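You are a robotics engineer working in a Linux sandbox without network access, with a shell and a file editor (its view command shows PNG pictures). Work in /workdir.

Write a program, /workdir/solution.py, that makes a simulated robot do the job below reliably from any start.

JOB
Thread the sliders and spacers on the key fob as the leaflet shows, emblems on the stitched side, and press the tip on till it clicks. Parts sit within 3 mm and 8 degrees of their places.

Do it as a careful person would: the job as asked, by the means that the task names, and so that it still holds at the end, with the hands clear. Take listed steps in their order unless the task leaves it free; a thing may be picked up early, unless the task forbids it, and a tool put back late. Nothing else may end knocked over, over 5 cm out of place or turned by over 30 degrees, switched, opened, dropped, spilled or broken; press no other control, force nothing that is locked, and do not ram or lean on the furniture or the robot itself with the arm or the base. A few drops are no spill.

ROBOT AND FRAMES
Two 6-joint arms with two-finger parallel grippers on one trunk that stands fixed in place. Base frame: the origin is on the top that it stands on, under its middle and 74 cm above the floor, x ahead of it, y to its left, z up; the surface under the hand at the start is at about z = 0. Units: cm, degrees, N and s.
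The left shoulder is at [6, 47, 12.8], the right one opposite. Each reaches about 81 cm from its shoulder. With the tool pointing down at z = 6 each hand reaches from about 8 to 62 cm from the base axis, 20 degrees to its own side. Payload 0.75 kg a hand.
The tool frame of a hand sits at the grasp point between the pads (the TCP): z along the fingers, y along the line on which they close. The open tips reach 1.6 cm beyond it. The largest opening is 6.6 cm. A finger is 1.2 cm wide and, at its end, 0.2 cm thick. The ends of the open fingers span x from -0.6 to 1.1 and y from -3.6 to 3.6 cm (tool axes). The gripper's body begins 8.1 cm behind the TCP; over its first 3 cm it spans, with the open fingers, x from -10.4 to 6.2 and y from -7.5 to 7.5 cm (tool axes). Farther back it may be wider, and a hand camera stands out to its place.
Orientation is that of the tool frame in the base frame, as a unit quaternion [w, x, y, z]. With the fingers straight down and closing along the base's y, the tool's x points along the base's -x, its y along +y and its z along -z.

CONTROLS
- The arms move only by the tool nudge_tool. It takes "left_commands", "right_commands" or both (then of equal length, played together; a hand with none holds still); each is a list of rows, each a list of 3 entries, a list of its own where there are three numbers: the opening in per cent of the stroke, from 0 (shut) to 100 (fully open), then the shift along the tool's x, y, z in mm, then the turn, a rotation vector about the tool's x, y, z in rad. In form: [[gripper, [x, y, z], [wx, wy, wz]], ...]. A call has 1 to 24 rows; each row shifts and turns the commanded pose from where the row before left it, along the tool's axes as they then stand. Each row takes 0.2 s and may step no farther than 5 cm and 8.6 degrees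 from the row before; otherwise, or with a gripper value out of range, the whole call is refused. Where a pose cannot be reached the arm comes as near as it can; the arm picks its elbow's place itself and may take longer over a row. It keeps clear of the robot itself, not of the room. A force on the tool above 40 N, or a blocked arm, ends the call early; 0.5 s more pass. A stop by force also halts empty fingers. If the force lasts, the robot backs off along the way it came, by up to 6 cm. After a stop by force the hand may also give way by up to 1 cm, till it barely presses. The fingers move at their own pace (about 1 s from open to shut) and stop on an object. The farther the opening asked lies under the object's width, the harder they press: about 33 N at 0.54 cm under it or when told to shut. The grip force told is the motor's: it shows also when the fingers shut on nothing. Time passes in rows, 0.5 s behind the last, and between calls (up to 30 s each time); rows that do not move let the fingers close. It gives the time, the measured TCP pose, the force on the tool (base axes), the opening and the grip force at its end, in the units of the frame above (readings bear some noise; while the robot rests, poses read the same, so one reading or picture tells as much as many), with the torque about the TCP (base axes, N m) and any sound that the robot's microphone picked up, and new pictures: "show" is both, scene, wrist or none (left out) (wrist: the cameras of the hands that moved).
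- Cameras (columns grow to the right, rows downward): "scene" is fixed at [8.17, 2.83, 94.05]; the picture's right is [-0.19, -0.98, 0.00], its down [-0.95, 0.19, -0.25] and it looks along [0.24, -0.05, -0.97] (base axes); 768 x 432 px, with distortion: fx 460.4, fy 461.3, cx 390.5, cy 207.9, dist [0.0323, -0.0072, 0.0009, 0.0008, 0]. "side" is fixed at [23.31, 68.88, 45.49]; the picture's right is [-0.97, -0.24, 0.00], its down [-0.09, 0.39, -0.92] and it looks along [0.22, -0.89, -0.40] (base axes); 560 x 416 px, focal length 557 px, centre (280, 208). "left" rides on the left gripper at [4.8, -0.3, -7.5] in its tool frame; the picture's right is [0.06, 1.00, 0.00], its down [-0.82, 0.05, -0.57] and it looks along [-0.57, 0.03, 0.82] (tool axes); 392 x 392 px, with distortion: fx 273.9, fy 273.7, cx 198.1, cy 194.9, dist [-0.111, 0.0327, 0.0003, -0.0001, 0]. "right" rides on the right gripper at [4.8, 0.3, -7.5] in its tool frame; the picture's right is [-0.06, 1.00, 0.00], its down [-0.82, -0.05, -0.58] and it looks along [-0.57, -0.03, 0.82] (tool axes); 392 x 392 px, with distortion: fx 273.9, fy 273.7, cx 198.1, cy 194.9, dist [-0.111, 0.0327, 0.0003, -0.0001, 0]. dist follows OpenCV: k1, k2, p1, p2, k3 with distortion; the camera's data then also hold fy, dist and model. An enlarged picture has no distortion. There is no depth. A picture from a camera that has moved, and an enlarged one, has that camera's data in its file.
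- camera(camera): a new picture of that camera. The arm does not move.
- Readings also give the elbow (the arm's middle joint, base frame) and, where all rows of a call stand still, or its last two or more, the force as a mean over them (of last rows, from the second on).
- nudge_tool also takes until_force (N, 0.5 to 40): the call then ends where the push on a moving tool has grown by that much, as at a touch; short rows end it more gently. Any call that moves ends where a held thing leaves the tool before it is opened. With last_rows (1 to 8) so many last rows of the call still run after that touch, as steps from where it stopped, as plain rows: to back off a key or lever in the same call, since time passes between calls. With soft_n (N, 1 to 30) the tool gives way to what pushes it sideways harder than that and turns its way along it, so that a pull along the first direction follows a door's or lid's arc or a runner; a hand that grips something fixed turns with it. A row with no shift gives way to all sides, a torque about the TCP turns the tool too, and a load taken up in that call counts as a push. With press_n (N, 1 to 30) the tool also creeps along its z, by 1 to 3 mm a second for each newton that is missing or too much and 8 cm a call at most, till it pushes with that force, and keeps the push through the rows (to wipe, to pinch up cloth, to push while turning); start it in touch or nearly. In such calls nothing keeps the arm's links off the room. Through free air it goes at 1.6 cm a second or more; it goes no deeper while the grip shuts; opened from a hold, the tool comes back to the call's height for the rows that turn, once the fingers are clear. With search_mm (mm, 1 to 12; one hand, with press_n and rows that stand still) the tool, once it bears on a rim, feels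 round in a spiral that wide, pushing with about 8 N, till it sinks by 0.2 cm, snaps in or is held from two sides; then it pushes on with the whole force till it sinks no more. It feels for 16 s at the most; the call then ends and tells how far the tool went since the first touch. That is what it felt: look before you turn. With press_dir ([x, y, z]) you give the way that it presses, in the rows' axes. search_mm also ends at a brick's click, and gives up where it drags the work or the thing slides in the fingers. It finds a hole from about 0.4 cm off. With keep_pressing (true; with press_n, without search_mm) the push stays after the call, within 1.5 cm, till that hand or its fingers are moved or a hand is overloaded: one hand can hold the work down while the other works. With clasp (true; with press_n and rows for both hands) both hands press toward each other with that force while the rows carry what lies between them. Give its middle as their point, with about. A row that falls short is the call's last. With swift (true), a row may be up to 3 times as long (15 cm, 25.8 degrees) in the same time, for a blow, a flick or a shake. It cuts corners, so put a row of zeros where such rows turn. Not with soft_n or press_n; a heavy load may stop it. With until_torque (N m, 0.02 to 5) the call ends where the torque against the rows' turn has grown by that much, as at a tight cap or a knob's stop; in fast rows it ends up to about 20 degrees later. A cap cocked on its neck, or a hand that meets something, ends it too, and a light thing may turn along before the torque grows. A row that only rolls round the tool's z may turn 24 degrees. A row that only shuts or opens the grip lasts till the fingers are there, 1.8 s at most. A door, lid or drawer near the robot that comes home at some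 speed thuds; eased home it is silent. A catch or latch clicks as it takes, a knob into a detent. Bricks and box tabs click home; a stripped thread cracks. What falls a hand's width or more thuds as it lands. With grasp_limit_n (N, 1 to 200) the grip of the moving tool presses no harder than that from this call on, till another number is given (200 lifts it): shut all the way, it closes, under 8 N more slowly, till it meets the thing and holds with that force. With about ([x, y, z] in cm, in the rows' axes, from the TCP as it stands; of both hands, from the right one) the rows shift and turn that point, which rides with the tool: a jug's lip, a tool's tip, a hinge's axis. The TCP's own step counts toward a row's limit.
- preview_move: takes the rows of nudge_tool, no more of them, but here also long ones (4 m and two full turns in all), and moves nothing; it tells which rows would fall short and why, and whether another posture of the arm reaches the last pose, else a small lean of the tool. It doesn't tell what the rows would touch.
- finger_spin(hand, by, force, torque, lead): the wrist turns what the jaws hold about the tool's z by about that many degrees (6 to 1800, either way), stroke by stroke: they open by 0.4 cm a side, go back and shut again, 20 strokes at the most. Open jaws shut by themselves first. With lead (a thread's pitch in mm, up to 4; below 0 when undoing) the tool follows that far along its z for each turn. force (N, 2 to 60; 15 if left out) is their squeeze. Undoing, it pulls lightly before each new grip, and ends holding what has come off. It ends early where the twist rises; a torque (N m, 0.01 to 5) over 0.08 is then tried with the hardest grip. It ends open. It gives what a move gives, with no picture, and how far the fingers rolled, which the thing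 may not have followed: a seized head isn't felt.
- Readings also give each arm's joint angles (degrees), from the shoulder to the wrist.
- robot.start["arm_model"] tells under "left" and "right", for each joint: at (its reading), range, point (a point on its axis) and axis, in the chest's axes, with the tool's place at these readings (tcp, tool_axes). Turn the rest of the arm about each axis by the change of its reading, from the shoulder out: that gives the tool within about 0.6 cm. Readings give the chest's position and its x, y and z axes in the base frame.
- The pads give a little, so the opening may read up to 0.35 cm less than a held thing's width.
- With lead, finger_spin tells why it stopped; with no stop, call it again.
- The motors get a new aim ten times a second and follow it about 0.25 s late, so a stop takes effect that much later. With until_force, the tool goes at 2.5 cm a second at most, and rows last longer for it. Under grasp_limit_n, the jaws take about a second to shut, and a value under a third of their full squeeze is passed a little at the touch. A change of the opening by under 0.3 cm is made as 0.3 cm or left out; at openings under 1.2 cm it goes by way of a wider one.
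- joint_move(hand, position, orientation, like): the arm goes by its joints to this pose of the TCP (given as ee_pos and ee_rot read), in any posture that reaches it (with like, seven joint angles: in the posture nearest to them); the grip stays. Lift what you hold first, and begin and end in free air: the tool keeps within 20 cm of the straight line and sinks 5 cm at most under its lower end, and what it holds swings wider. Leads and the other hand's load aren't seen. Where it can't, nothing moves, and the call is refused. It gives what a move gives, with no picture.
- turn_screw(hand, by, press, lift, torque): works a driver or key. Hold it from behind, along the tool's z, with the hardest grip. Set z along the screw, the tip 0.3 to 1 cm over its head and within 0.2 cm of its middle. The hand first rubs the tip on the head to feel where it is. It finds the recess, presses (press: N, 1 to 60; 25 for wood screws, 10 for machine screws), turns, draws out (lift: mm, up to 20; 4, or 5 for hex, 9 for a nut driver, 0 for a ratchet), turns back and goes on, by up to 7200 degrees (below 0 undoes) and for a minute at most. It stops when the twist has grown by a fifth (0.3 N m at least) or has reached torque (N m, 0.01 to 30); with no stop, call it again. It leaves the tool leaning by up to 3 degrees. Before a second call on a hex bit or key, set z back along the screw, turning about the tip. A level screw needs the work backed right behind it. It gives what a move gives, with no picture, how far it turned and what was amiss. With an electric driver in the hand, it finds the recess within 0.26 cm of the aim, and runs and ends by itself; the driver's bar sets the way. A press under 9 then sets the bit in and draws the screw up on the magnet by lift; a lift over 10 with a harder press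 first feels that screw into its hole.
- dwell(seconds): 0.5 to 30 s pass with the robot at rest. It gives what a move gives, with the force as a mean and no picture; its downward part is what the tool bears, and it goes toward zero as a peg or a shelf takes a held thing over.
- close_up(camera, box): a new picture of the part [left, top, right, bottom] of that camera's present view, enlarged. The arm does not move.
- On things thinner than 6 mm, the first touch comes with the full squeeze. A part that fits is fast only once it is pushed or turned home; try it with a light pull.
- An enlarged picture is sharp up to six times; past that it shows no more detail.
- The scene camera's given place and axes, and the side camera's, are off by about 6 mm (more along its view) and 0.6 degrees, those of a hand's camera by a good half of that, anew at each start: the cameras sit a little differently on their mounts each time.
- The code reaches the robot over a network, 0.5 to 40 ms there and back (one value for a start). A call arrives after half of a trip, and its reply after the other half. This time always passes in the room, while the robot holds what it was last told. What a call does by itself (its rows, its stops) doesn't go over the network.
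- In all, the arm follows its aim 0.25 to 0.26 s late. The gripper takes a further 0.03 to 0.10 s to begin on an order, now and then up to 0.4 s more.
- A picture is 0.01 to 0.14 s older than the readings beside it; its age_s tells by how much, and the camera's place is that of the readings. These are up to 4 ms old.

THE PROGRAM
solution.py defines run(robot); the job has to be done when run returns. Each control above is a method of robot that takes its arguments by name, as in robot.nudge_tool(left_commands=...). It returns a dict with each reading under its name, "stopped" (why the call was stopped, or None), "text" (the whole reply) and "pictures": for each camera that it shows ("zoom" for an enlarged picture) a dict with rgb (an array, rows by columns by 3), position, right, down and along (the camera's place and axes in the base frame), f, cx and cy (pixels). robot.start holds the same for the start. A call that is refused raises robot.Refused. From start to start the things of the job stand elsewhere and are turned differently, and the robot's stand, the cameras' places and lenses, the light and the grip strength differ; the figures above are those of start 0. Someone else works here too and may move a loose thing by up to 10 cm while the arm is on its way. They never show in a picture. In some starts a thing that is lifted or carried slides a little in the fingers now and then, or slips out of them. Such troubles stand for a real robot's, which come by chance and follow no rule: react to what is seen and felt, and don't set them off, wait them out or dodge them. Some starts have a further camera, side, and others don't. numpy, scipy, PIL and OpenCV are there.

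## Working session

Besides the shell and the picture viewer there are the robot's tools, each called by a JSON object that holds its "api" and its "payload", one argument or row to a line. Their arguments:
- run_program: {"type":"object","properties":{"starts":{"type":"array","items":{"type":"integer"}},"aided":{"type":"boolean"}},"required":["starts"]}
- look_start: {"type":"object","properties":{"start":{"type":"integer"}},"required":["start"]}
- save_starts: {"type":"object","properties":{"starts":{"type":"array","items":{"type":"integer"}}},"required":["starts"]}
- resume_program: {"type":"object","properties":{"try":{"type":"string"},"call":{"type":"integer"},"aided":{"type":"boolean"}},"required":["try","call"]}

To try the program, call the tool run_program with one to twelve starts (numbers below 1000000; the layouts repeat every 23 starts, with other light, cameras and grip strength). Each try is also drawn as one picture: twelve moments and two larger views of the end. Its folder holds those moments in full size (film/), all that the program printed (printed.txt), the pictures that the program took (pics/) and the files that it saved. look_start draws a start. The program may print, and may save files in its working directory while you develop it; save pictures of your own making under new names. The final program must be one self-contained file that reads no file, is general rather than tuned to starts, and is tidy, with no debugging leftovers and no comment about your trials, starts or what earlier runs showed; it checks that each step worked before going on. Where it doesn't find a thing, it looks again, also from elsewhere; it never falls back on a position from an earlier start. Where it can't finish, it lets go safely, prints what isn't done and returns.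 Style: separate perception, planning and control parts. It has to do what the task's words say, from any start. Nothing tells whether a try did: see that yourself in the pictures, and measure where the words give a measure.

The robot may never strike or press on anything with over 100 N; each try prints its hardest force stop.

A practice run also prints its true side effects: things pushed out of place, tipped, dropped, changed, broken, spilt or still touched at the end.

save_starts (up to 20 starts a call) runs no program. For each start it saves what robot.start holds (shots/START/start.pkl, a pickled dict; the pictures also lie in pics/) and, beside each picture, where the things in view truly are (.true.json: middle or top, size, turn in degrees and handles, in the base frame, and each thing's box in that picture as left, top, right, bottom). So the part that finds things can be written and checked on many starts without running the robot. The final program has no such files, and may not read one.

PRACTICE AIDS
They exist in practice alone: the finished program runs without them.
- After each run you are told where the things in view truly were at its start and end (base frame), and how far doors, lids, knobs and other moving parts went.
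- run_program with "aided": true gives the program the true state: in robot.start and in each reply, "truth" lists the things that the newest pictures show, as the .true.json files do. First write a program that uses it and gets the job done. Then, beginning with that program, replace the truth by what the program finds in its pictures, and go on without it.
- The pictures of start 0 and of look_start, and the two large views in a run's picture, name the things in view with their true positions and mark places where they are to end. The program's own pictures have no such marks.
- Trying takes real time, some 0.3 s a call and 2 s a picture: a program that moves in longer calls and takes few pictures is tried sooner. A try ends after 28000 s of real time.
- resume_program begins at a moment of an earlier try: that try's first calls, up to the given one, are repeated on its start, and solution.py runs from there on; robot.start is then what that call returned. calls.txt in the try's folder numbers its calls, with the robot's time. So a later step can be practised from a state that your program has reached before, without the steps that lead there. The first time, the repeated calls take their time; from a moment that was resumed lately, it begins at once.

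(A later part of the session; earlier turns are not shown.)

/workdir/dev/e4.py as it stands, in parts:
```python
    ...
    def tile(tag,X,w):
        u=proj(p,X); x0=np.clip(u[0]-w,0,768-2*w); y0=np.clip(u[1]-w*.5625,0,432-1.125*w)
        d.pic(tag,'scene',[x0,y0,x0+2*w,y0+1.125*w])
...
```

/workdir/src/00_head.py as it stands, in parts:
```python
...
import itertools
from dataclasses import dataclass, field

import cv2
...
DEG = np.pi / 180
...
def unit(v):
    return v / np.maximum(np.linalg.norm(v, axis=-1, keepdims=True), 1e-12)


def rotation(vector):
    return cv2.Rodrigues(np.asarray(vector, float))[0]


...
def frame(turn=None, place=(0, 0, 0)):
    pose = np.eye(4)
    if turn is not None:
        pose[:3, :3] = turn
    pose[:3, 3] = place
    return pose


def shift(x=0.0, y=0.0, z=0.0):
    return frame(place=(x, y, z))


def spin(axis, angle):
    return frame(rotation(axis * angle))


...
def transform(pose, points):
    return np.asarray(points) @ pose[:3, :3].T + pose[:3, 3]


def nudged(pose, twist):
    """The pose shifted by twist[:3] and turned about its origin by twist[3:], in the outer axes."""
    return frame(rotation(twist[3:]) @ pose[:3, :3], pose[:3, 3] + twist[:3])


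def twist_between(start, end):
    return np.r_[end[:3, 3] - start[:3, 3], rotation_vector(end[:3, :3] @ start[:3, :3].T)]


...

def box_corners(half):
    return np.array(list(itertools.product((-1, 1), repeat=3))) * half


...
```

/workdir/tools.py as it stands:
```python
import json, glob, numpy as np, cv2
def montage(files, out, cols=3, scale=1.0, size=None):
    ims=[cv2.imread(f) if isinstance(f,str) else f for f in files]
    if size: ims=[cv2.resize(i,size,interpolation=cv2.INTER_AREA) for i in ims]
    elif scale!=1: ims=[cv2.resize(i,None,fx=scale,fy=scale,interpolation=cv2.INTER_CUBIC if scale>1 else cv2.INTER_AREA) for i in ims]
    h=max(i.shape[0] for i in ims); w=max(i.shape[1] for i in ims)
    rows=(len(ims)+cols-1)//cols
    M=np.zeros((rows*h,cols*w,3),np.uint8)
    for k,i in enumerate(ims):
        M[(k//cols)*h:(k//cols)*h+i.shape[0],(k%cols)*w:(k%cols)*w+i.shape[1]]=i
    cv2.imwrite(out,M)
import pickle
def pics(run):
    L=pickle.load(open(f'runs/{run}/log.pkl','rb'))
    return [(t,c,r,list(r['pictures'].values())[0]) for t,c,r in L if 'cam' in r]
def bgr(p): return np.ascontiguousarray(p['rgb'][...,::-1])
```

```bash
cd /workdir && cat dev/fit0.py && cat kin.py && cat dev/e4.py
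```

```text
import numpy as np, cv2
from scipy.spatial.transform import Rotation as Rot
from scipy.optimize import least_squares
np.set_printoptions(precision=3,suppress=True,linewidth=200)
def campose(p):
    T=np.eye(4);T[:3,:3]=Rot.from_matrix(np.array([p['right'],p['down'],p['along']]).T).as_matrix();T[:3,3]=p['position'];return T
def ring(x,w,h): return np.array([[x,-w,-h],[x,w,-h],[x,w,h],[x,-w,h]])
def loft(rings,r=0,caps=(True,True),wt=1):
    E=[]
    def nrm(a,b,k):
        n=np.cross(a[(k+1)%4]-a[k],b[k]-a[k]);return n/np.linalg.norm(n)
    N=[[nrm(a,b,k) for k in range(4)] for a,b in zip(rings,rings[1:])]
    for i,a in enumerate(rings):
        for k in range(4):
            na=N[i-1][k] if i else np.array([-1.,0,0]); nb=N[i][k] if i<len(N) else np.array([1.,0,0])
            if (i>0 or caps[0]) and (i<len(N) or caps[1]): E.append((a[k],a[(k+1)%4],na,nb,r,wt))
            if i<len(N): E.append((a[k],rings[i+1][k],N[i][k],N[i][k-1],r,wt))
    return E
def poly(P,n,wt=1): 
    n=np.array(n,float); return [(np.array(P[k],float),np.array(P[(k+1)%len(P)],float),n,n,0,wt) for k in range(len(P))]
def sample(E,counts=None,step=0.06):
    if counts is None: counts=[max(1,int(np.linalg.norm(e[1]-e[0])/step)) for e in E]
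    o=[]
    for i,(e,c) in enumerate(zip(E,counts)):
        t=(e[1]-e[0])/np.linalg.norm(e[1]-e[0]); s=(np.arange(c)+1)/(c+1)
        o.append(np.c_[e[0]+s[:,None]*(e[1]-e[0]),np.tile(np.r_[t,e[2],e[3],e[4],e[5],i],(c,1))])
    return np.vstack(o),counts
def outline(S,T,p):
    X=S[:,:3]@T[:3,:3].T+T[:3,3]; t=S[:,3:6]@T[:3,:3].T; a=S[:,6:9]@T[:3,:3].T; b=S[:,9:12]@T[:3,:3].T
    v=X/np.linalg.norm(X,axis=1)[:,None]; fa=-(a*v).sum(1); fb=-(b*v).sum(1)
    vis=np.maximum(fa,fb)>0.12; sil=np.minimum(fa,fb)<0
    m=np.cross(t,v); m/=np.linalg.norm(m,axis=1)[:,None]; m*=np.sign((m*(a+b)).sum(1)+1e-9)[:,None]
    c=(a+b)/np.linalg.norm(a+b,axis=1)[:,None]
    X=X+S[:,12:13]*np.where(sil[:,None],m,c)
    u=X[:,:2]/X[:,2:]*p['f']+[p['cx'],p['cy']]
    n=m[:,:2]/np.linalg.norm(m[:,:2],axis=1)[:,None]
    w=S[:,13]*np.where(~sil&(S[:,12]>0),0.1,1)
    return u,n,vis,w
def tone(p): return cv2.GaussianBlur(np.sqrt(p['rgb'].astype(np.float32)/255),(0,0),0.7)
def search(im,u,n,rng):
    d=np.arange(-rng-1,rng+1.01,0.5); t=n[:,::-1]*[1,-1]; pr=0
    for k in(-1.5,0,1.5):
        q=(u[:,None]+d[None,:,None]*n[:,None]+k*t[:,None]-OFF).astype(np.float32)
        pr=pr+cv2.remap(im,q[...,0],q[...,1],cv2.INTER_LINEAR,borderMode=cv2.BORDER_REPLICATE)/3
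    g=np.linalg.norm(pr[:,2:]-pr[:,:-2],axis=2); d=d[1:-1]
    pk=(g[:,1:-1]>=g[:,:-2])&(g[:,1:-1]>=g[:,2:])
    sc=pk*(g[:,1:-1]/(g[:,1:-1]+0.06))*np.exp(-.5*(d[1:-1]/(rng*.7))**2)
    k=sc.argmax(1)+1; i=np.arange(len(u)); a,b,c=g[i,k-1],g[i,k],g[i,k+1]
    return d[k]+.25*(a-c)/np.minimum(a-2*b+c,-1e-6),b*(sc.max(1)>0)
OFF=0.5
def dT(x):
    T=np.eye(4);T[:3,:3]=Rot.from_rotvec(x[3:6]).as_matrix();T[:3,3]=x[:3];return T
def draw(p,S,T,s=3):
    im=p['rgb'][...,::-1].astype(np.float32)/255
    im=cv2.resize((np.clip(im/np.percentile(im,99),0,1)**.6*255).astype(np.uint8),None,fx=s,fy=s,interpolation=cv2.INTER_CUBIC)
    u,n,vis,w=outline(S,T,p)
    for q in u[vis]: cv2.circle(im,(int(q[0]*s),int(q[1]*s)),1,(0,255,0),-1)
    c=u[vis].mean(0); c=np.clip(c,105,392-105)*s; r=105*s
    return im[int(c[1]-r):int(c[1]+r),int(c[0]-r):int(c[0]+r)]
def coarse(p,S,T,R=70):
    im=cv2.GaussianBlur(tone(p),(0,0),1.5); gx=cv2.Sobel(im,-1,1,0)/8; gy=cv2.Sobel(im,-1,0,1)/8
    maps=[]
    for k in range(8):
        a=k*np.pi/8; g=np.linalg.norm(gx*np.cos(a)+gy*np.sin(a),axis=2)-np.linalg.norm(-gx*np.sin(a)+gy*np.cos(a),axis=2); g=np.maximum(g,0)
        maps.append(np.pad(cv2.GaussianBlur(g/(g+.01),(0,0),2),600))
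    best=(-1,)
    for sc in np.arange(.85,1.16,.03):
      for yaw in (-.06,-.03,0,.03,.06):
        T1=T@dT(np.r_[0,0,0,0,0,yaw]); T1[:3,3]*=sc
        u,n,vis,w=outline(S,T1,p); vis&=(np.abs(u-196).max(1)<330); u=u[vis][::3];n=n[vis][::3]
        o=np.round(np.arctan2(n[:,1],n[:,0])/np.pi*8).astype(int)%8; u=u.astype(int)+600
        A=sum(maps[k][y-R:y+R:2,x-R:x+R:2] for k,(x,y) in zip(o,u))/len(u)
        j=np.unravel_index(A.argmax(),A.shape)
        if A.max()>best[0]:
            T2=T1.copy(); T2[:2,3]+=(np.array(j[::-1])*2-R)*T1[2,3]/p['f']; best=(A.max(),T2)
    return best[1]
def joint(model,par,free,views,Ts,rngs=(6,5,4,3,3,2,2,1.5,1.5)):
    _,counts=sample(model(par)); ims=[tone(p) for p in views]
    for it,rng in enumerate(rngs):
        S,_=sample(model(par),counts); obs=[]
        for p,im,T in zip(views,ims,Ts):
            u,n,vis,w=outline(S,T,p); vis&=(np.abs(u-196).max(1)<190)
            d,g=search(im,u,n,rng); obs.append((u+d[:,None]*n,n,np.sqrt(w*vis*g/(g+.05)*(g>.012))))
        fr=free if it>1 else []
        def res(x):
            q=dict(par); q.update({k:par[k]+x[i] for i,k in enumerate(fr)}); S,_=sample(model(q),counts); r=[x[:len(fr)]*3]
            for j,(p,T,(o,n,w)) in enumerate(zip(views,Ts,obs)):
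                u=outline(S,T@dT(x[len(fr)+6*j:]),p)[0]; r.append(((u-o)*n).sum(1)*w)
            return np.concatenate(r)
        r=least_squares(res,np.zeros(len(fr)+6*len(views)),loss='cauchy',f_scale=rng/4,max_nfev=4,x_scale=0.01)
        par=dict(par); par.update({k:par[k]+r.x[i] for i,k in enumerate(fr)})
        Ts=[T@dT(r.x[len(fr)+6*j:]) for j,T in enumerate(Ts)]
    print({k:round(float(v),3) for k,v in par.items()},'rms',np.sqrt(np.mean(r.fun[r.fun!=0]**2)))
    return par,Ts,sample(model(par),counts)[0]
def star(n,ro,ri,z,ph=0,sy=1): return [[(ro,ri)[k%2]*np.cos(k*np.pi/n+ph),sy*(ro,ri)[k%2]*np.sin(k*np.pi/n+ph),z] for k in range(2*n)]
def tube(q):
    r=q['r'];l=q['l']/2
    E=loft([ring(-l+r,q['w']/2-r,q['h']/2-r),ring(l-r,q['w']/2-r,q['h']/2-r)],r)
    for s in(-1,1): E+=poly(ring(s*l,q['hw']/2,q['hh']/2),[s,0,0],.3)
    return E
def slider(q): return tube(q)+poly(star(6,q['ro'],q['ri'],q['h']/2+q['e']),[0,0,1])
def tipm(q):
    r=q['r'];l=q['l']/2
    E=loft([ring(-l,q['ew']/2,q['eh']/2),ring(-l+q['tl'],q['w']/2,q['h']/2),ring(l-q['sl'],q['w']/2,q['h']/2)],0)
    E+=loft([ring(l-q['sl'],q['w']/2-r,q['h']/2-r),ring(l-r,q['w']/2-r,q['h']/2-r)],r,(False,True))
    return E+poly(ring(l,q['hw']/2,q['hh']/2),[1,0,0],.3)
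def strap(q):
    E=loft([ring(0,q['ew']/2,q['eh']/2),ring(q['tl'],q['w']/2,q['h']/2),ring(3.5,q['w']/2,q['h']/2)],0,(True,False))
    for k in range(7):
        for s in(-1,1):
            c=np.array([q['s0']+k*q['sp'],s*q['sy'],q['h']/2+q['sz']]); a=np.array([np.cos(q['sa']),np.sin(q['sa']),0])*q['sl']/2; b=np.array([-np.sin(q['sa']),np.cos(q['sa']),0])*q['sw']/2
            E+=poly([c-a-b,c+a-b,c+a+b,c-a+b],[0,0,1],.5)
    return E
def place(p,yaw):
    T=np.eye(4);T[:3,:3]=Rot.from_euler('z',yaw,degrees=True).as_matrix();T[:3,3]=p;return T
import numpy as np
from scipy.spatial.transform import Rotation as Rot
def pose(r,h):
    T=np.eye(4); q=r[h+'_ee_rot']; T[:3,:3]=Rot.from_quat([q[1],q[2],q[3],q[0]]).as_matrix(); T[:3,3]=r[h+'_ee_pos']; return T
IDX=[0,1,3,4,5,6]
class Arm:
    def __init__(s,start,h):
        m=start['arm_model'][h]
        s.at=np.radians(np.array(m['at'])[IDX]); s.pt=np.array(m['point'])[IDX]+[0,0,12.82]; s.ax=np.array(m['axis'])[IDX]; s.ax/=np.linalg.norm(s.ax,axis=1)[:,None]
        s.T0=np.eye(4); s.T0[:3,:3]=Rot.from_matrix(np.array(m['tool_axes']).T).as_matrix(); s.T0[:3,3]=np.array(m['tcp'])+[0,0,12.82]
    def fk(s,q,jac=False):
        T=np.eye(4);A=[];P=[]
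        for a,p,d in zip(s.ax,s.pt,q-s.at):
            A.append(T[:3,:3]@a);P.append(T[:3,:3]@p+T[:3,3])
            R=Rot.from_rotvec(a*d).as_matrix();M=np.eye(4);M[:3,:3]=R;M[:3,3]=p-R@p;T=T@M
        T=T@s.T0
        if jac:
            A=np.array(A);P=np.array(P)
            return T,np.vstack([np.cross(A,T[:3,3]-P).T,A.T])
        return T
    def ik(s,T,q):
        q=q.copy()
        for i in range(20):
            F,J=s.fk(q,True)
            e=np.r_[T[:3,3]-F[:3,3],Rot.from_matrix(T[:3,:3]@F[:3,:3].T).as_rotvec()]
            q+=np.linalg.solve(J,e)
            if np.abs(e).max()<1e-6:break
        return q
def run(robot):
    d=Dev(robot)
    d.go('park',left=mk([26,48,22],0),right=mk([26,-30,25],0))
    p=d.pic('scene','scene')
    def tile(tag,X,w):
        u=proj(p,X); x0=np.clip(u[0]-w,0,768-2*w); y0=np.clip(u[1]-w*.5625,0,432-1.125*w)
        d.pic(tag,'scene',[x0,y0,x0+2*w,y0+1.125*w])
    c=p['position']; X=np.array([30,-3,32.]); v=(X-c)/np.linalg.norm(X-c)
    z=np.array([.5,.87,0]); z-=v*(z@v); z/=np.linalg.norm(z)
    T=np.eye(4);T[:3,3]=X;T[:3,0]=v;T[:3,2]=z;T[:3,1]=np.cross(z,v)
    d.grip['right']=35
    d.go('a',right=T,n=24)
    for k in (0,90,90):
        T=T.copy(); T[:3,:3]=T[:3,:3]@Rot.from_euler('z',k,degrees=True).as_matrix()
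        d.go('r',right=T); tile('wide',X-z*9,200); tile('near',X-z*2,64)
    d.save()
```

View /workdir/start0/pics/000_scene.png

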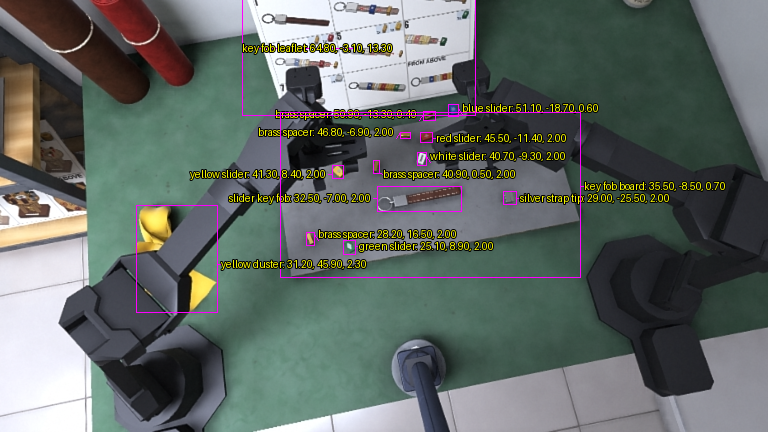

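```bash
cd /workdir && cat shots/0/pics/000_scene.true.json | head -c 3500; ls shots/0 shots/0/pics; python -c "
import pickle
s=pickle.load(open('shots/0/start.pkl','rb'))
print(s.keys()); print(s['arm_model']['right']); print(s['arm_model']['left'])"
```

```text
{"time_s": 0.0, "things": [{"name": "slider key fob", "centre": [32.5, -7.0, 2.0], "size": [1.1, 3.3, 17.8], "yaw": 90.0, "tilt": 90, "foot_top_z": [1.4, 2.5], "box": [377, 186, 461, 211]}, {"name": "blue slider", "centre": [51.1, -18.7, 0.6], "size": [1.4, 2.3, 1.1], "yaw": -86.0, "tilt": 0, "foot_top_z": [0.0, 1.1], "box": [448, 104, 458, 116]}, {"name": "brass spacer", "centre": [46.8, -6.9, 2.0], "size": [0.8, 2.3, 1.1], "yaw": 166.0, "tilt": 0, "foot_top_z": [1.4, 2.5], "box": [400, 132, 410, 138]}, {"name": "white slider", "centre": [40.7, -9.3, 2.0], "size": [1.4, 2.3, 1.1], "yaw": 59.0, "tilt": 0, "foot_top_z": [1.4, 2.5], "box": [417, 152, 426, 165]}, {"name": "brass spacer", "centre": [50.9, -13.3, 0.4], "size": [0.8, 2.3, 1.1], "yaw": -75.0, "tilt": 90, "foot_top_z": [0.0, 0.8], "box": [423, 111, 435, 120]}, {"name": "red slider", "centre": [45.5, -11.4, 2.0], "size": [1.4, 2.3, 1.1], "yaw": -171.0, "tilt": 0, "foot_top_z": [1.4, 2.5], "box": [420, 132, 432, 142]}, {"name": "brass spacer", "centre": [28.2, 16.5, 2.0], "size": [0.8, 2.3, 1.1], "yaw": 102.0, "tilt": 0, "foot_top_z": [1.4, 2.5], "box": [306, 232, 314, 245]}, {"name": "yellow slider", "centre": [41.3, 8.4, 2.0], "size": [1.4, 2.3, 1.1], "yaw": -55.0, "tilt": 0, "foot_top_z": [1.4, 2.5], "box": [332, 165, 343, 178]}, {"name": "brass spacer", "centre": [40.9, 0.5, 2.0], "size": [0.8, 2.3, 1.1], "yaw": 64.0, "tilt": 0, "foot_top_z": [1.4, 2.5], "box": [373, 160, 379, 173]}, {"name": "green slider", "centre": [25.1, 8.9, 2.0], "size": [1.4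, 2.3, 1.1], "yaw": -66.0, "tilt": 0, "foot_top_z": [1.4, 2.5], "box": [343, 240, 355, 254]}, {"name": "silver strap tip", "centre": [29.0, -25.5, 2.0], "size": [1.1, 2.3, 2.1], "yaw": -90.0, "tilt": 90, "foot_top_z": [1.4, 2.5], "box": [503, 191, 516, 204]}, {"name": "key fob board", "centre": [35.5, -8.5, 0.7], "size": [60.0, 28.0, 1.4], "yaw": -90.0, "tilt": 0, "foot_top_z": [0.0, 1.4], "box": [280, 112, 580, 277]}, {"name": "key fob leaflet", "centre": [64.8, -3.1, 13.3], "size": [42.0, 19.3, 26.5], "yaw": -90.0, "tilt": 0, "foot_top_z": [0.0, 26.5], "box": [242, -17, 475, 115]}, {"name": "yellow duster", "centre": [31.2, 45.9, 2.3], "corners": [[18.5, 42.3, 1.7], [23.5, 36.8, 0.1], [41.4, 45.2, 0.4], [42.1, 48.5, 0.2]], "top_z": 6.5, "own_corners": [[42.1, 48.5, 0.2], [32.7, 46.9, 0.1], [23.5, 36.8, 0.1], [33.2, 48.8, 6.2]], "lies_open": 0.2, "box": [136, 205, 217, 312]}]}shots/0:
pics
start.pkl

shots/0/pics:
000_left.json
000_left.png
000_left.true.json
000_right.json
000_right.png
000_right.true.json
000_scene.json
000_scene.png
000_scene.true.json
000_side.json
000_side.png
000_side.true.json
dict_keys(['stopped', 'text', 'time', 'left_ee_pos', 'left_ee_rot', 'left_force', 'left_moment', 'left_opening', 'left_finger_force', 'left_joint angles', 'left_elbow', 'right_ee_pos', 'right_ee_rot', 'right_force', 'right_moment', 'right_opening', 'right_finger_force', 'right_joint angles', 'right_elbow', 'chest position', 'chest axes', 'pictures', 'arm_model'])
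{'at': [50.88, 10.03, 0.0, 77.88, 0.04, 93.0, 50.49], 'range': [[-175.0, 175.0], [-104.0, 70.0], [0.0, 0.0], [2.0, 178.0], [-175.0, 175.0], [-105.0, 126.0], [-175.0, 175.0]], 'point': [[6.0, -47.0, -4.8], [6.0, -47.0, 0.0], [6.0, -47.0, 0.0], [13.0, -38.4, 28.51], [25.61, -22.89, 29.24], [31.91, -15.14, 29.6], [31.8, -15.26, 19.13]], 'axis': [[0.0, 0.0, 1.0], [-0.7758, 0.631, 0.0], [0.0, 0.0, 0.0], [-0.7758, 0.631, 0.0], [0.6306, 0.7753, 0.0364], [-0.7758, 0.631, 0.0007], [-0.0105, -0.0119, -0.9999]], 'slides': [False, False, False, False, False, False, False], 'tcp': [31.71, -15.38, 9.63], 'tool_axes': [[-0.9999, -0.0059, 0.0098], [-0.0061, 0.9999, -0.0119], [-0.0097, -0.0119, -0.9999]]}
{'at': [53.18, 23.79, 0.0, 53.28, 0.02, 103.81, 52.83], 'range': [[-175.0, 175.0], [-104.0, 70.0], [0.0, 0.0], [2.0, 178.0], [-175.0, 175.0], [-105.0, 126.0], [-175.0, 175.0]], 'point': [[6.0, 47.0, -4.8], [6.0, 47.0, 0.0], [6.0, 47.0, 0.0], [16.52, 32.95, 25.05], [28.2, 17.35, 29.53], [34.05, 9.54, 31.76], [33.95, 9.67, 21.29]], 'axis': [[0.0, 0.0, -1.0], [0.8005, 0.5994, 0.0], [0.0, 0.0, 0.0], [0.8005, 0.5994, 0.0], [-0.5842, 0.7802, -0.2238], [0.8005, 0.5993, -0.0003], [0.0095, -0.0122, 0.9999]], 'slides': [False, False, False, False, False, False, False], 'tcp': [33.86, 9.79, 11.79], 'tool_axes': [[-0.9999, 0.0053, 0.0088], [0.0054, 0.9999, 0.0121], [-0.0087, 0.0122, -0.9999]]}
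```

```bash
cd /workdir && python -c "
from tools import *
P=pics('007_start15')
for t,c,r,p in P[:3]+P[-2:]: print(t if isinstance(t,str) else (t[0],t[1]['name']),r['cam'],p['rgb'].shape,p['f'],p['cx'],p['cy'],p['along'],p['right'],r.get('right_opening'),r.get('left_opening'))
fin=[bgr(p) for t,c,r,p in P if t=='fingers']
Q=pics('006_start1')
print([t for t,c,r,p in Q])
fin+=[bgr(p) for t,c,r,p in Q if t in('finger100','finger35','fz35','fz0')]
fin=[(np.clip(i/255*1.3,0,1)**.5*255).astype(np.uint8) for i in fin]
montage(fin,'v/a.png',3)
"
```

```text
scene scene (432, 768, 3) 414.1 390.5 207.9 [-0.1616  0.1619 -0.9735] [0.7078 0.7065 0.    ] 6.59 6.59
('tile', 'slider key fob') scene (435, 768, 3) 1593.0 493.2 86.9 [-0.1616  0.1619 -0.9735] [0.7078 0.7065 0.    ] 6.59 6.59
('tile', 'blue slider') scene (435, 768, 3) 2497.8 927.1 -519.2 [-0.1616  0.1619 -0.9735] [0.7078 0.7065 0.    ] 6.59 6.59
('look', 'slider key fob') right (392, 392, 3) 309.1 193.4 240.6 [ 0.4701  0.2978 -0.8309] [-0.5491  0.8357 -0.0113] 4.1 4.1
('look', 'brass spacer') right (392, 392, 3) 686.5 198.7 391.7 [ 0.2685  0.6564 -0.705 ] [-0.9197  0.3923  0.0149] 4.1 4.1
['scene', 'tile', 'tile', 'finger100', 'finger60', 'finger35', 'fz35', 'finger15', 'finger0', 'fz0', 'tip', 'tipfull', 'tip', 'tipfull', 'tip', 'tipfull', 'tip', 'tipfull', 'tip', 'tipfull', 'blue', 'bluefull', 'blue', 'bluefull', 'blue', 'bluefull', 'blue', 'bluefull', 'end', 'endfull', 'end', 'endfull', 'end', 'endfull', 'end', 'endfull', 'end', 'endfull', 'end', 'endfull', 'end', 'endfull', 'end', 'endfull', 'head', 'headfull']
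```

View /workdir/v/a.png

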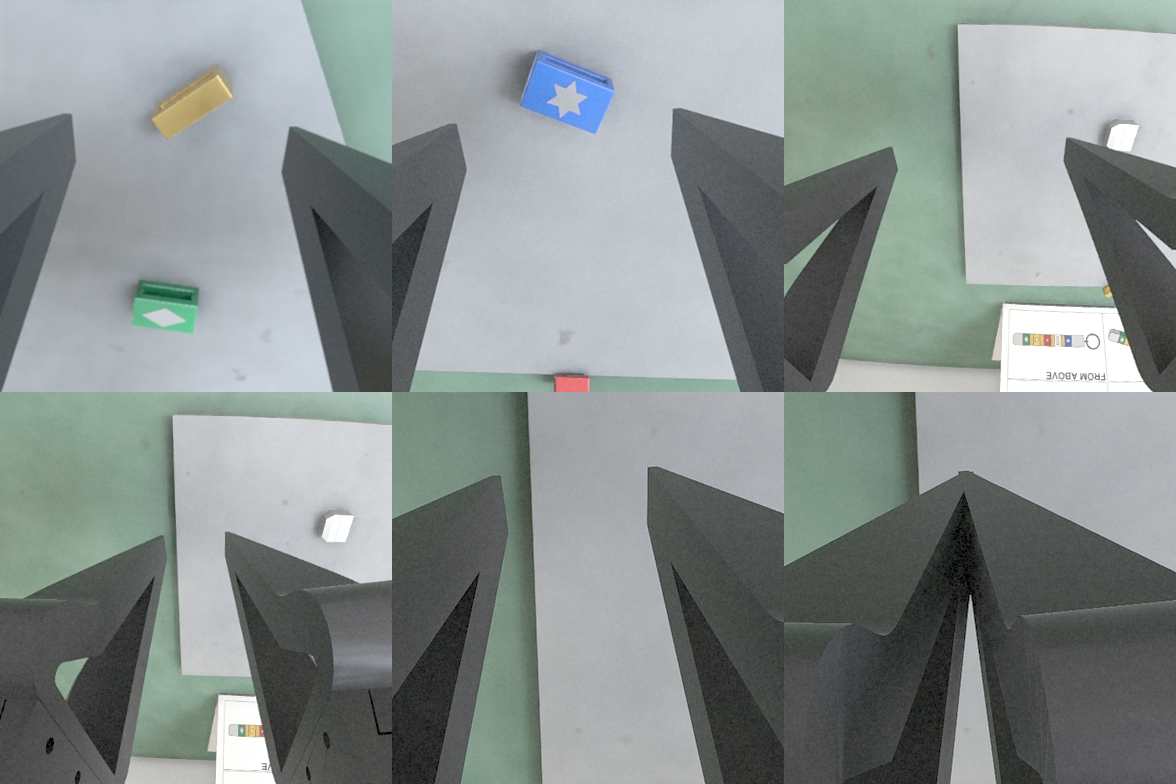

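```bash
cd /workdir && python -c "
from tools import *
Q=pics('006_start1')
ims=[bgr(p) for t,c,r,p in Q if t in('head',)]
P=pics('007_start23')
for t,c,r,p in P:
    if t[0]=='look' and any(k in t[1]['name'] for k in('fob','white','red','yellow')): ims.append(bgr(p))
for t,c,r,p in P:
    if t[0]=='tile' and 'fob' in t[1]['name']: ims.append(cv2.resize(bgr(p)[:,168:600],(392,392)))
montage(ims,'v/a.png',3)
for s in (23,2,4,5,15,19):
  P=pics('007_start%d'%s); f=P[0][3]
  o=[]
  for t,c,r,p in P:
    if t[0]=='tile':
        k=f['f']/p['f']; h,w=p['rgb'].shape[:2]
        x0=f['cx']-p['cx']*k; y0=f['cy']-p['cy']*k
        o.append(p['rgb'].mean()/f['rgb'][int(y0):int(y0+h*k),int(x0):int(x0+w*k)].mean())
  print(s,np.round(o,2))
"
```

```text
23 [0.99 1.   1.   0.99 1.   1.   0.99 0.98 0.98 0.99 1.01]
2 [0.9  0.91 0.91 0.92 0.91 0.9  0.91 0.91 0.9  0.91 0.9 ]
4 [1.04 1.04 1.03 1.05 1.04 1.05 1.05 1.04 1.04 1.05 1.03]
5 [1.   1.01 0.98 1.01 0.99 1.01 0.99 1.   1.   0.98 1.01]
15 [1.   0.99 0.99 0.99 0.99 1.01 1.   1.   1.   0.99 1.  ]
19 [0.97 0.96 0.96 0.96 0.96 0.97 0.97 0.97 0.96 0.97 0.97]
```

View /workdir/v/a.png

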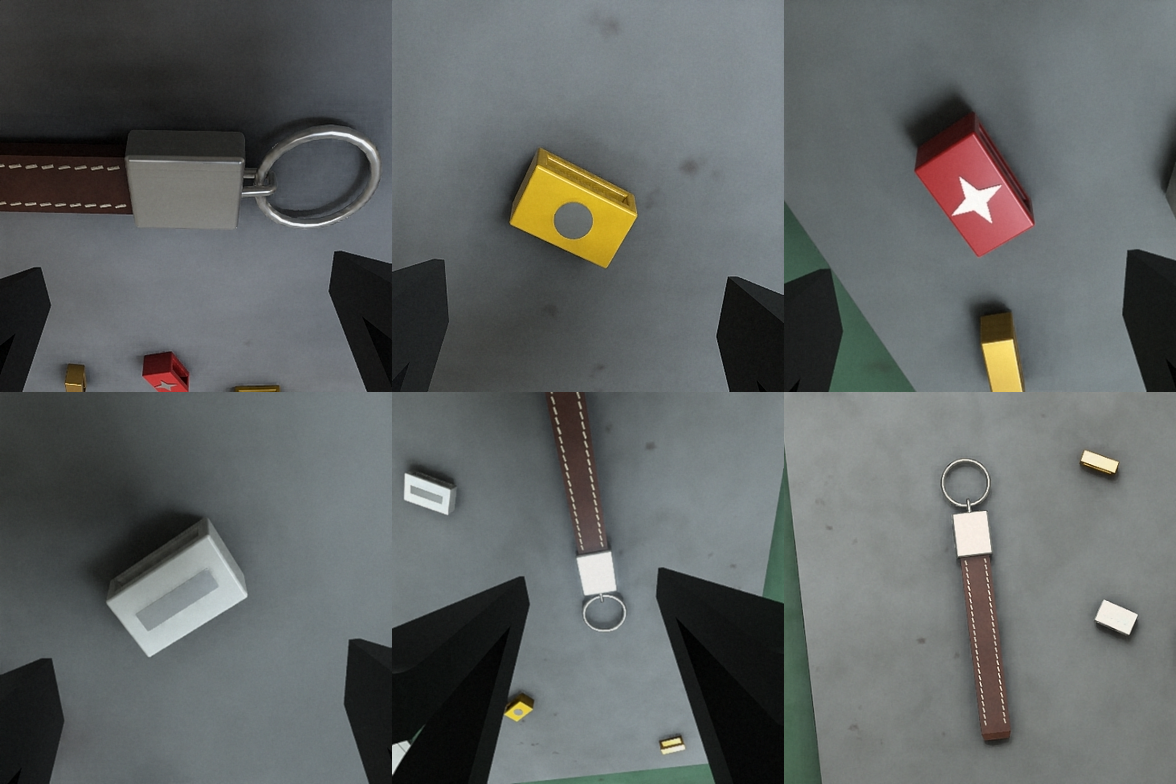

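```bash
cd /workdir && python - <<'EOF'
s=open('src/00_head.py').read()
i=s.index('def box_corners')
s=s[:i]+'''def box_corners(half, centre=(0, 0, 0)):
    return np.array(list(itertools.product((-1, 1), repeat=3))) * half + centre


@dataclass
class Solid:
    """A convex body, given by its corners and the planes of its faces."""
    corners: np.ndarray
    normals: np.ndarray
    offsets: np.ndarray

    @classmethod
    def around(cls, corners):
        planes = np.unique(ConvexHull(corners).equations.round(5), axis=0)
        return cls(np.asarray(corners, float), planes[:, :3], planes[:, 3])

    def at(self, pose):
        normals = self.normals @ pose[:3, :3].T
        return Solid(transform(pose, self.corners), normals, self.offsets - normals @ pose[:3, 3])

    def grown(self, margin):
        return Solid(self.corners, self.normals, self.offsets - margin)

    def distance(self, points):
        """A lower bound of the distance of points from the body, negative inside it."""
        return (points @ self.normals.T + self.offsets).max(axis=-1)

    def hides(self, points, eye):
        """Whether the lines of sight from the eye to the points pass through the body."""
        start = self.normals @ eye + self.offsets
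        approach = (eye - points) @ self.normals.T
        crossing = start / np.where(np.abs(approach) < 1e-9, 1e-9, approach)
        enter = np.where(approach > -1e-9, crossing, 0).max(axis=1)
        leave = np.where(approach > -1e-9, 1, crossing).min(axis=1)
        return np.maximum(enter, 0) < np.minimum(leave, 1)
'''
s=s.replace("from scipy.optimize import least_squares\n","from scipy.optimize import least_squares, linear_sum_assignment\nfrom scipy.spatial import ConvexHull\n")
s=s.replace("from dataclasses import dataclass, field\n","from dataclasses import dataclass, field, replace\nfrom functools import cached_property\n")
open('src/00_head.py','w').write(s)
EOF
cat > src/10_edges.py <<'EOF'


# ======================================================================== things

@dataclass
class Edges:
    """Points along the edges of a model, with the two faces that meet at each."""
    points: np.ndarray
    tangents: np.ndarray
    faces: np.ndarray
    bevels: np.ndarray
    weights: np.ndarray
    step: float

    @classmethod
    def along(cls, lines, step):
        """Samples lines of the form (start, end, one face, other face, bevel, weight)."""
        rows = []
        for start, end, one, other, bevel, weight in lines:
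            length = np.linalg.norm(end - start)
            count = max(1, round(length / step))
            weight = weight * length / (count * step)
            for share in (np.arange(count) + 0.5) / count:
                point = start + share * (end - start)
                rows.append((point, (end - start) / length, (one, other), bevel, weight))
        return cls(*(np.array(column, float) for column in zip(*rows)), step)


def section(x, width, height):
    return np.array([(x, y * width / 2, z * height / 2)
                     for y, z in ((-1, -1), (1, -1), (1, 1), (-1, 1))])


def drawn(corners, face, weight=1.0):
    """The lines of a figure that lies in a face."""
    corners = np.asarray(corners, float)
    return [(start, end, face, face, 0.0, weight)
            for start, end in zip(corners, np.roll(corners, -1, axis=0))]


def lofted(sections, bevel=0.0, ends=(True, True)):
    """The lines of a body with these sections along x, as (x, width, height)."""
    inward = np.zeros(len(sections))
    inward[[0, -1]] = bevel * ends[0], -bevel * ends[1]
    rings = [section(x + move, width - 2 * bevel, height - 2 * bevel)
             for (x, width, height), move in zip(sections, inward)]
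    sides = [unit(np.cross(np.roll(ring, -1, axis=0) - ring, following - ring))
             for ring, following in zip(rings, rings[1:])]
    faces = [[-X] * 4, *sides, [X] * 4]
    lines = []
    for i, ring in enumerate(rings):
        last = i == len(rings) - 1
        for k in range(4):
            if (i > 0 or ends[0]) and (not last or ends[1]):
                lines.append((ring[k], ring[(k + 1) % 4], faces[i][k], faces[i + 1][k], bevel, 1.0))
            if not last:
                lines.append((ring[k], rings[i + 1][k], sides[i][k], sides[i][k - 1], bevel, 1.0))
    return lines


def star(points, outer, inner):
    angles = np.arange(2 * points) * np.pi / points
    return np.c_[np.cos(angles), np.sin(angles)] * np.tile((outer, inner), points)[:, None]
EOF
cat > src/20_view.py <<'EOF'


# ======================================================================== perception

class View:
    """A picture without distortion, and the camera that took it."""

    def __init__(self, rgb, pose, focal, centre):
        self.rgb, self.pose, self.focal, self.centre = rgb, pose, focal, np.asarray(centre, float)

    @classmethod
    def of(cls, picture):
        axes = np.array([picture["right"], picture["down"], picture["along"]]).T
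        pose = frame(Rotation.from_matrix(axes).as_matrix(), picture["position"])
        return cls(picture["rgb"], pose, picture["f"], (picture["cx"] - 0.5, picture["cy"] - 0.5))

    @property
    def eye(self):
        return self.pose[:3, 3]

    @property
    def size(self):
        return np.array(self.rgb.shape[1::-1])

    @cached_property
    def tone(self):
        return cv2.GaussianBlur(np.sqrt(self.rgb.astype(np.float32) / 255), (0, 0), 0.7)

    @cached_property
    def grain(self):
        """The usual change of tone over two pixels where there is no edge."""
        change = np.linalg.norm(self.tone[::4, 2::4] - self.tone[::4, :-2:4], axis=2)
        return max(float(np.median(change[change > 0])), 0.003)

    def depth(self, points):
        return (points - self.eye) @ self.pose[:3, 2]

    def scale(self, point):
        """Pixels to the cm at this point."""
        return self.focal / self.depth(point)

    def project(self, points):
        local = (points - self.eye) @ self.pose[:3, :3]
        return local[..., :2] / np.maximum(local[..., 2:], 1e-3) * self.focal + self.centre

    def rays(self, pixels):
        flat = (np.asarray(pixels, float) - self.centre) / self.focal
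        return flat @ self.pose[:3, :2].T + self.pose[:3, 2]

    def at_height(self, pixels, height):
        rays = self.rays(pixels)
        return self.eye + rays * (height - self.eye[2]) / rays[..., 2:]

    def shows(self, pixels, margin=0):
        return np.all((pixels >= margin) & (pixels <= self.size - 1 - margin), axis=-1)

    def around(self, point, radius, scale):
        """The surroundings of a point as a view of their own, with so many pixels to the cm."""
        zoom = scale / self.scale(point)
        half = int(radius * scale)
        corner = self.project(point) - half / zoom
        source = max(int(2 * half / zoom), 1)
        patch = cv2.warpAffine(self.rgb, np.c_[np.eye(2), -corner], (source, source),
                               borderMode=cv2.BORDER_REPLICATE)
        zoom = 2 * half / source
        rgb = cv2.resize(patch, (2 * half, 2 * half), interpolation=cv2.INTER_AREA)
        return View(rgb, self.pose, self.focal * zoom, (self.centre - corner + 0.5) * zoom - 0.5)

    def sample(self, image, pixels):
        pixels = np.asarray(pixels, np.float32)
        return cv2.remap(image, pixels, None, cv2.INTER_LINEAR, borderMode=cv2.BORDER_REPLICATE)


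@dataclass
class Outline:
    """The points of a model's edges that a view shows."""
    pixels: np.ndarray
    normals: np.ndarray
    weights: np.ndarray
    lengths: np.ndarray
    slopes: np.ndarray


def outline(view, edges, pose, covers=(), margin=2):
    """Projects the edges. The slopes tell how a twist of the pose moves each across itself."""
    turn = pose[:3, :3]
    points = transform(pose, edges.points)
    faces = edges.faces @ turn.T
    sight = unit(points - view.eye)
    facing = -np.einsum("nkc,nc->nk", faces, sight)
    rim = facing.min(axis=1) < 0
    across = np.cross(edges.tangents @ turn.T, sight)
    spread = np.linalg.norm(across, axis=1)
    outward = unit(faces.sum(axis=1))
    across = unit(across) * np.where((across * outward).sum(axis=1) < 0, -1, 1)[:, None]
    points = points + edges.bevels[:, None] * np.where(rim[:, None], across, outward)
    pixels = view.project(points)
    shown = (facing.max(axis=1) > 0.12) & view.shows(pixels, margin)
    for cover in covers:
        shown &= ~cover.hides(points, view.eye)
    points, across = points[shown], across[shown]
    normals = across @ view.pose[:3, :2]
    gain = view.scale(points) / np.linalg.norm(normals, axis=1)
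    weights = np.where(~rim & (edges.bevels > 0), 0.15, 1.0) * edges.weights * spread
    slopes = np.c_[across, np.cross(points - pose[:3, 3], across)] * gain[:, None]
    return Outline(pixels[shown], unit(normals), weights[shown], weights[shown] * edges.step, slopes)


def edge_profiles(view, line, steps):
    """How fast the tone changes across the outline, at these distances from it."""
    wider = np.r_[steps[0] - 1, steps[0] - 0.5, steps, steps[-1] + 0.5, steps[-1] + 1]
    spots = line.pixels[:, None] + wider[None, :, None] * line.normals[:, None]
    sideways = 1.5 * line.normals[:, None, ::-1] * (1, -1)
    tones = sum(view.sample(view.tone, spots + k * sideways) for k in (-1, 0, 1)) / 3
    return np.linalg.norm(tones[:, 4:] - tones[:, :-4], axis=2)


def find_edges(view, line, reach):
    """For each point of an outline, how far off the best edge lies and how sure it is."""
    steps = np.arange(-np.ceil(reach) - 0.5, np.ceil(reach) + 0.6, 0.5)
    change = edge_profiles(view, line, steps)
    inner = change[:, 1:-1]
    peaks = (inner >= change[:, :-2]) & (inner >= change[:, 2:])
    merit = peaks * inner / (inner + 0.08) * np.exp(-(steps[1:-1] / reach) ** 2)
    best = merit.argmax(axis=1) + 1
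    before, peak, after = (change[np.arange(len(best)), best + k] for k in (-1, 0, 1))
    offsets = steps[best] + 0.25 * (before - after) / np.minimum(before - 2 * peak + after, -1e-6)
    sureness = peak ** 2 / (peak ** 2 + (2 * view.grain + 0.008) ** 2) * (merit.max(axis=1) > 0)
    return offsets, sureness


@dataclass
class Fit:
    """A fitted pose, the length of the model's edges in view and the share that is matched."""
    pose: np.ndarray
    length: float = 0.0
    share: float = 0.0

    @property
    def support(self):
        return self.length * (self.share - 0.4)


def fit(view, edges, pose, doubt, reach, covers=(), prior=None):
    """Draws a model onto the edges of the picture that lie within so many cm of it.

    The doubt holds the standard deviations of the prior pose, as a twist.
    """
    prior = pose if prior is None else prior
    stiffness = np.diag(np.asarray(doubt, float) ** -2)
    widest = max(reach * view.scale(pose[:3, 3]), 2.0)
    for reach in np.r_[np.geomspace(widest, 1.5, 6), 1.5]:
        line = outline(view, edges, pose, covers)
        if len(line.pixels) < 8:
            return Fit(pose)
        offsets, sureness = find_edges(view, line, reach)
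        pull = stiffness @ twist_between(pose, prior)
        twist = np.zeros(6)
        for width in (1.0, 0.5, 0.3):
            errors = (offsets - line.slopes @ twist) / (width * reach)
            weighted = line.slopes.T * line.weights * sureness / (1 + errors ** 2) / (0.5 * reach) ** 2
            twist = np.linalg.solve(weighted @ line.slopes + stiffness, weighted @ offsets + pull)
        pose = nudged(pose, twist)
    return judge(view, edges, pose, covers)


def judge(view, edges, pose, covers=()):
    """How well a model at this pose agrees with the picture."""
    line = outline(view, edges, pose, covers)
    if len(line.pixels) < 8:
        return Fit(pose)
    slack = 0.8 + 0.012 * view.scale(pose[:3, 3])
    offsets, sureness = find_edges(view, line, 1.5 * slack)
    matched = sureness * np.exp(-(offsets / slack) ** 4)
    return Fit(pose, line.lengths.sum(), np.average(matched, weights=line.lengths))


class Matcher:
    """Slides outlines over the surroundings of a point to find where they lie on edges."""
    SCALE = 16
    DIRECTIONS = 8

    def __init__(self, view, point, size, reach):
        self.view = view.around(point, size + reach + 0.5, self.SCALE)
        self.reach = int(reach * self.SCALE)
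        slope_x, slope_y = (cv2.Sobel(self.view.tone, -1, *order) / 8 for order in ((1, 0), (0, 1)))
        maps = []
        for angle in np.arange(self.DIRECTIONS) * np.pi / self.DIRECTIONS:
            cos, sin = np.cos(angle), np.sin(angle)
            change = np.maximum(np.linalg.norm(slope_x * cos + slope_y * sin, axis=2)
                                - np.linalg.norm(slope_y * cos - slope_x * sin, axis=2), 0)
            maps.append(cv2.GaussianBlur(np.float32(change / (change + 0.025)), (0, 0), 0.9))
        self.windows = sliding_window_view(np.array(maps), (2 * self.reach + 1,) * 2, axis=(1, 2))

    def slide(self, edges, pose, covers=()):
        """The support of the best place for the model at its height, and its pose there."""
        line = outline(self.view, edges, pose, covers, margin=self.reach + 1)
        directions = np.arctan2(line.normals[:, 1], line.normals[:, 0]) / np.pi * self.DIRECTIONS
        columns, rows = np.round(line.pixels).astype(int).T - self.reach
        windows = self.windows[np.round(directions).astype(int) % self.DIRECTIONS, rows, columns]
        support = np.tensordot(np.float32(line.lengths), windows, 1) - 0.15 * line.lengths.sum()
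        best = np.unravel_index(support.argmax(), support.shape)
        pixel = self.view.project(pose[:3, 3]) + np.array(best[::-1]) - self.reach
        return support[best], frame(pose[:3, :3], self.view.at_height(pixel, pose[2, 3]))
EOF
cat > dev/lib.py <<'EOF'
import sys,glob; sys.path.insert(0,'/workdir')
import numpy as np
np.set_printoptions(precision=3,suppress=True,linewidth=200)
def load(upto='99'):
    src=''.join(open(f).read() for f in sorted(glob.glob('/workdir/src/[0-9]*.py')) if f.split('/')[-1][:2]<=upto)
    open('/tmp/sol_tmp.py','w').write(src)
    import importlib.util
    sp=importlib.util.spec_from_file_location('sol_tmp','/tmp/sol_tmp.py'); m=importlib.util.module_from_spec(sp); sys.modules['sol_tmp']=m; sp.loader.exec_module(m)
    return {k:v for k,v in m.__dict__.items() if not k.startswith('__')}
def draw(G,view,items,point=None,radius=2.2,px=300,covers=(),text=None):
    import cv2
    if point is None: point=items[0][1][:3,3]
    v=view.around(point,radius,px/2/radius)
    im=v.rgb[...,::-1].astype(np.float32)/255
    im=np.ascontiguousarray((np.clip(im/np.percentile(im,99.5),0,1)**.7*255).astype(np.uint8))
    for e,T in items:
        l=G['outline'](v,e,T,covers)
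        for q,w in zip(l.pixels,l.weights):
            if w>0.2: cv2.circle(im,(int(round(q[0])),int(round(q[1]))),0 if px<260 else 1,(0,255,0) ,-1)
    if text: cv2.putText(im,text,(2,12),0,.42,(255,255,0),1)
    return im
EOF
cat > dev/cal1.py <<'EOF'
from lib import *
G=load('20'); globals().update(G)
from tools import *
RUNS=[23,2,4,5,6,9,13,15,18,19,8]
def tube(q):
    l=q['l']/2
    return lofted([(-l,q['w'],q['h']),(l,q['w'],q['h'])],q['r'])+sum((drawn(section(s*l,q['hw'],q['hh']),s*X,.3) for s in(-1,1)),[])
def emb(q,P): return drawn(np.c_[P,np.full(len(P),q['h']/2+q['e'])],Z)
MOD={'blue':lambda q:tube(q)+emb(q,star(6,q['a'],q['b'])),
 'red':lambda q:tube(q)+emb(q,star(4,q['a'],q['b'])),
 'yellow':lambda q:tube(q)+emb(q,star(10,q['a'],q['a'])),
 'green':lambda q:tube(q)+emb(q,star(2,q['a'],q['b'])),
 'white':lambda q:tube(q)+emb(q,section(0,2*q['a'],2*q['b'])[:,1:]),
 'brass':tube}
B=dict(l=1.4,w=2.3,h=1.12,r=.07,hw=1.86,hh=.6,e=.045)
PAR={'blue':dict(B,a=.573,b=.307),'red':dict(B,a=.62,b=.22),'yellow':dict(B,a=.45),'green':dict(B,a=.42,b=.8),'white':dict(B,a=.25,b=.75),'brass':dict(B,l=.8)}
def calib(model,q,free,obs,iters=3,step=0.05,doubt=[1,1,1,.2,.2,.2]):
    for it in range(iters):
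        lines=model(q); counts=[max(1,round(np.linalg.norm(l[1]-l[0])/step)) for l in lines]
        def E(q):
            rows=[]
            for (s,e,a,b,r,w),c in zip(model(q),counts):
                for sh in (np.arange(c)+.5)/c: rows.append((s+sh*(e-s),unit(e-s),(a,b),r,w))
            return Edges(*(np.array(c,float) for c in zip(*rows)),step)
        e0=E(q); es=[E(dict(q,**{k:q[k]+1e-5})) for k in free]
        H=np.eye(len(free))*10; g=np.zeros(len(free)); sh=[]
        for i,(v,T,cov) in enumerate(obs):
            f=fit(v,e0,T,doubt,0.06,cov); obs[i]=(v,f.pose,cov); l=outline(v,e0,f.pose,cov); sh.append(f.share)
            o,s=find_edges(v,l,2.5)
            ls=[outline(v,e,f.pose,cov) for e in es]
            if any(len(k.pixels)!=len(l.pixels) for k in ls): continue
            A=np.array([((k.pixels-l.pixels)*l.normals).sum(1)/1e-5 for k in ls]).T
            w=np.sqrt(l.weights*s/(1+(o/.8)**2)); J=l.slopes*w[:,None]; A=A*w[:,None]; o=o*w
            P=np.linalg.pinv(J); A=A-J@(P@A); o=o-J@(P@o)
            H+=A.T@A; g+=A.T@o
        d=np.linalg.solve(H,g); q=dict(q,**{k:q[k]+x for k,x in zip(free,d)})
    print({k:round(float(q[k]),3) for k in q},'sd',np.sqrt(np.diag(np.linalg.inv(H)))*.4,'share',np.round(sh,2))
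    return q
if __name__=='__main__':
  import pickle
  out=[];ims=[]
  OBS={k:[] for k in MOD}; META={k:[] for k in MOD}
  for s in RUNS:
    for t,c,r,p in pics('007_start%d'%s):
        if t[0]!='look': continue
        k=t[1]['name'].split()[0]
        if k not in MOD or t[1]['tilt']!=0 or abs(t[1]['centre'][2]-2)>.1: continue
        v=View.of(p); T=frame(rotation(Z*t[1]['yaw']*DEG),np.r_[t[1]['centre'][:2],1.96])
        m=Matcher(v,T[:3,3],1.6,2.0); ec=Edges.along(MOD[k](PAR[k]),.2); ef=Edges.along(MOD[k](PAR[k]),.05)
        c=sorted([m.slide(ec,shift(0,0,dz)@T@spin(Z,a*DEG)) for a in(-6,0,6) for dz in(-.6,0,.6)],key=lambda x:-x[0])
        f=fit(v,ef,c[0][1],[1,1,1,.1,.1,.1],.2)
        if f.share>.6: OBS[k].append((v,f.pose,())); META[k].append((s,r,T))
        else: print('bad',s,k,f.share); ims.append(draw(G,v,[(ef,f.pose)],px=200))
  for k in MOD:
    print(k,len(OBS[k])); q=calib(MOD[k],PAR[k],[x for x in PAR[k] if x!='w'],OBS[k],5)
    ims.append(draw(G,OBS[k][0][0],[(Edges.along(MOD[k](q),.1),OBS[k][0][1])],px=200))
    for (v,T,_),(s,r,T0) in zip(OBS[k],META[k]): out.append((s,k,{a:b for a,b in r.items() if a!='pictures'},v.pose,T,T0))
  pickle.dump(out,open('v/obs.pkl','wb'))
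  montage(ims,'v/a.png',6)
EOF
cd /workdir && time python dev/cal1.py
```

```text
bad 2 brass 0.5745629119974706
bad 13 white 0.5967996880892132
bad 19 brass 0.5377483014499581
blue 9
{'l': 1.389, 'w': 2.3, 'h': 1.075, 'r': 0.05, 'hw': 1.854, 'hh': 0.512, 'e': 0.069, 'a': 0.591, 'b': 0.312} sd [0.001 0.004 0.004 0.007 0.005 0.002 0.002 0.001] share [0.97 0.91 0.95 0.91 0.93 0.95 0.98 0.95 0.97]
red 8
{'l': 1.396, 'w': 2.3, 'h': 1.113, 'r': 0.09, 'hw': 1.876, 'hh': 0.536, 'e': 0.043, 'a': 0.624, 'b': 0.21} sd [0.001 0.005 0.004 0.008 0.006 0.002 0.003 0.001] share [0.95 0.96 0.96 0.92 0.87 0.98 0.98 0.96]
yellow 9
{'l': 1.394, 'w': 2.3, 'h': 1.109, 'r': 0.054, 'hw': 1.934, 'hh': 0.54, 'e': 0.054, 'a': 0.409} sd [0.001 0.003 0.004 0.008 0.006 0.002 0.001] share [0.92 0.98 0.95 0.94 0.97 0.97 0.93 0.97 0.96]
green 11
{'l': 1.386, 'w': 2.3, 'h': 1.055, 'r': 0.056, 'hw': 1.892, 'hh': 0.456, 'e': 0.057, 'a': 0.459, 'b': 0.825} sd [0.001 0.008 0.004 0.012 0.01  0.002 0.001 0.001] share [0.98 0.94 0.98 0.98 0.96 0.98 0.94 0.93 0.95 0.97 0.98]
white 7
{'l': 1.4, 'w': 2.3, 'h': 1.101, 'r': 0.066, 'hw': 1.868, 'hh': 0.661, 'e': 0.033, 'a': 0.21, 'b': 0.803} sd [0.001 0.006 0.004 0.008 0.008 0.003 0.001 0.001] share [0.94 0.8  0.77 0.95 0.73 0.89 0.95]
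brass 35
{'l': 0.793, 'w': 2.3, 'h': 1.101, 'r': 0.084, 'hw': 1.853, 'hh': 0.558, 'e': 0.045} sd [0.001 0.004 0.002 0.004 0.003 0.126] share [0.93 0.87 0.85 0.96 0.95 0.93 0.86 0.86 0.97 0.89 0.86 0.96 0.95 0.71 0.95 0.97 0.87 0.9  0.97 0.94 0.84 0.88 0.88 0.91 0.89 0.91 0.9  0.9  0.87 0.91 0.89 0.95 0.75 0.88 0.89]
real	0m7.685s
user	0m8.941s
sys	0m0.399s
```

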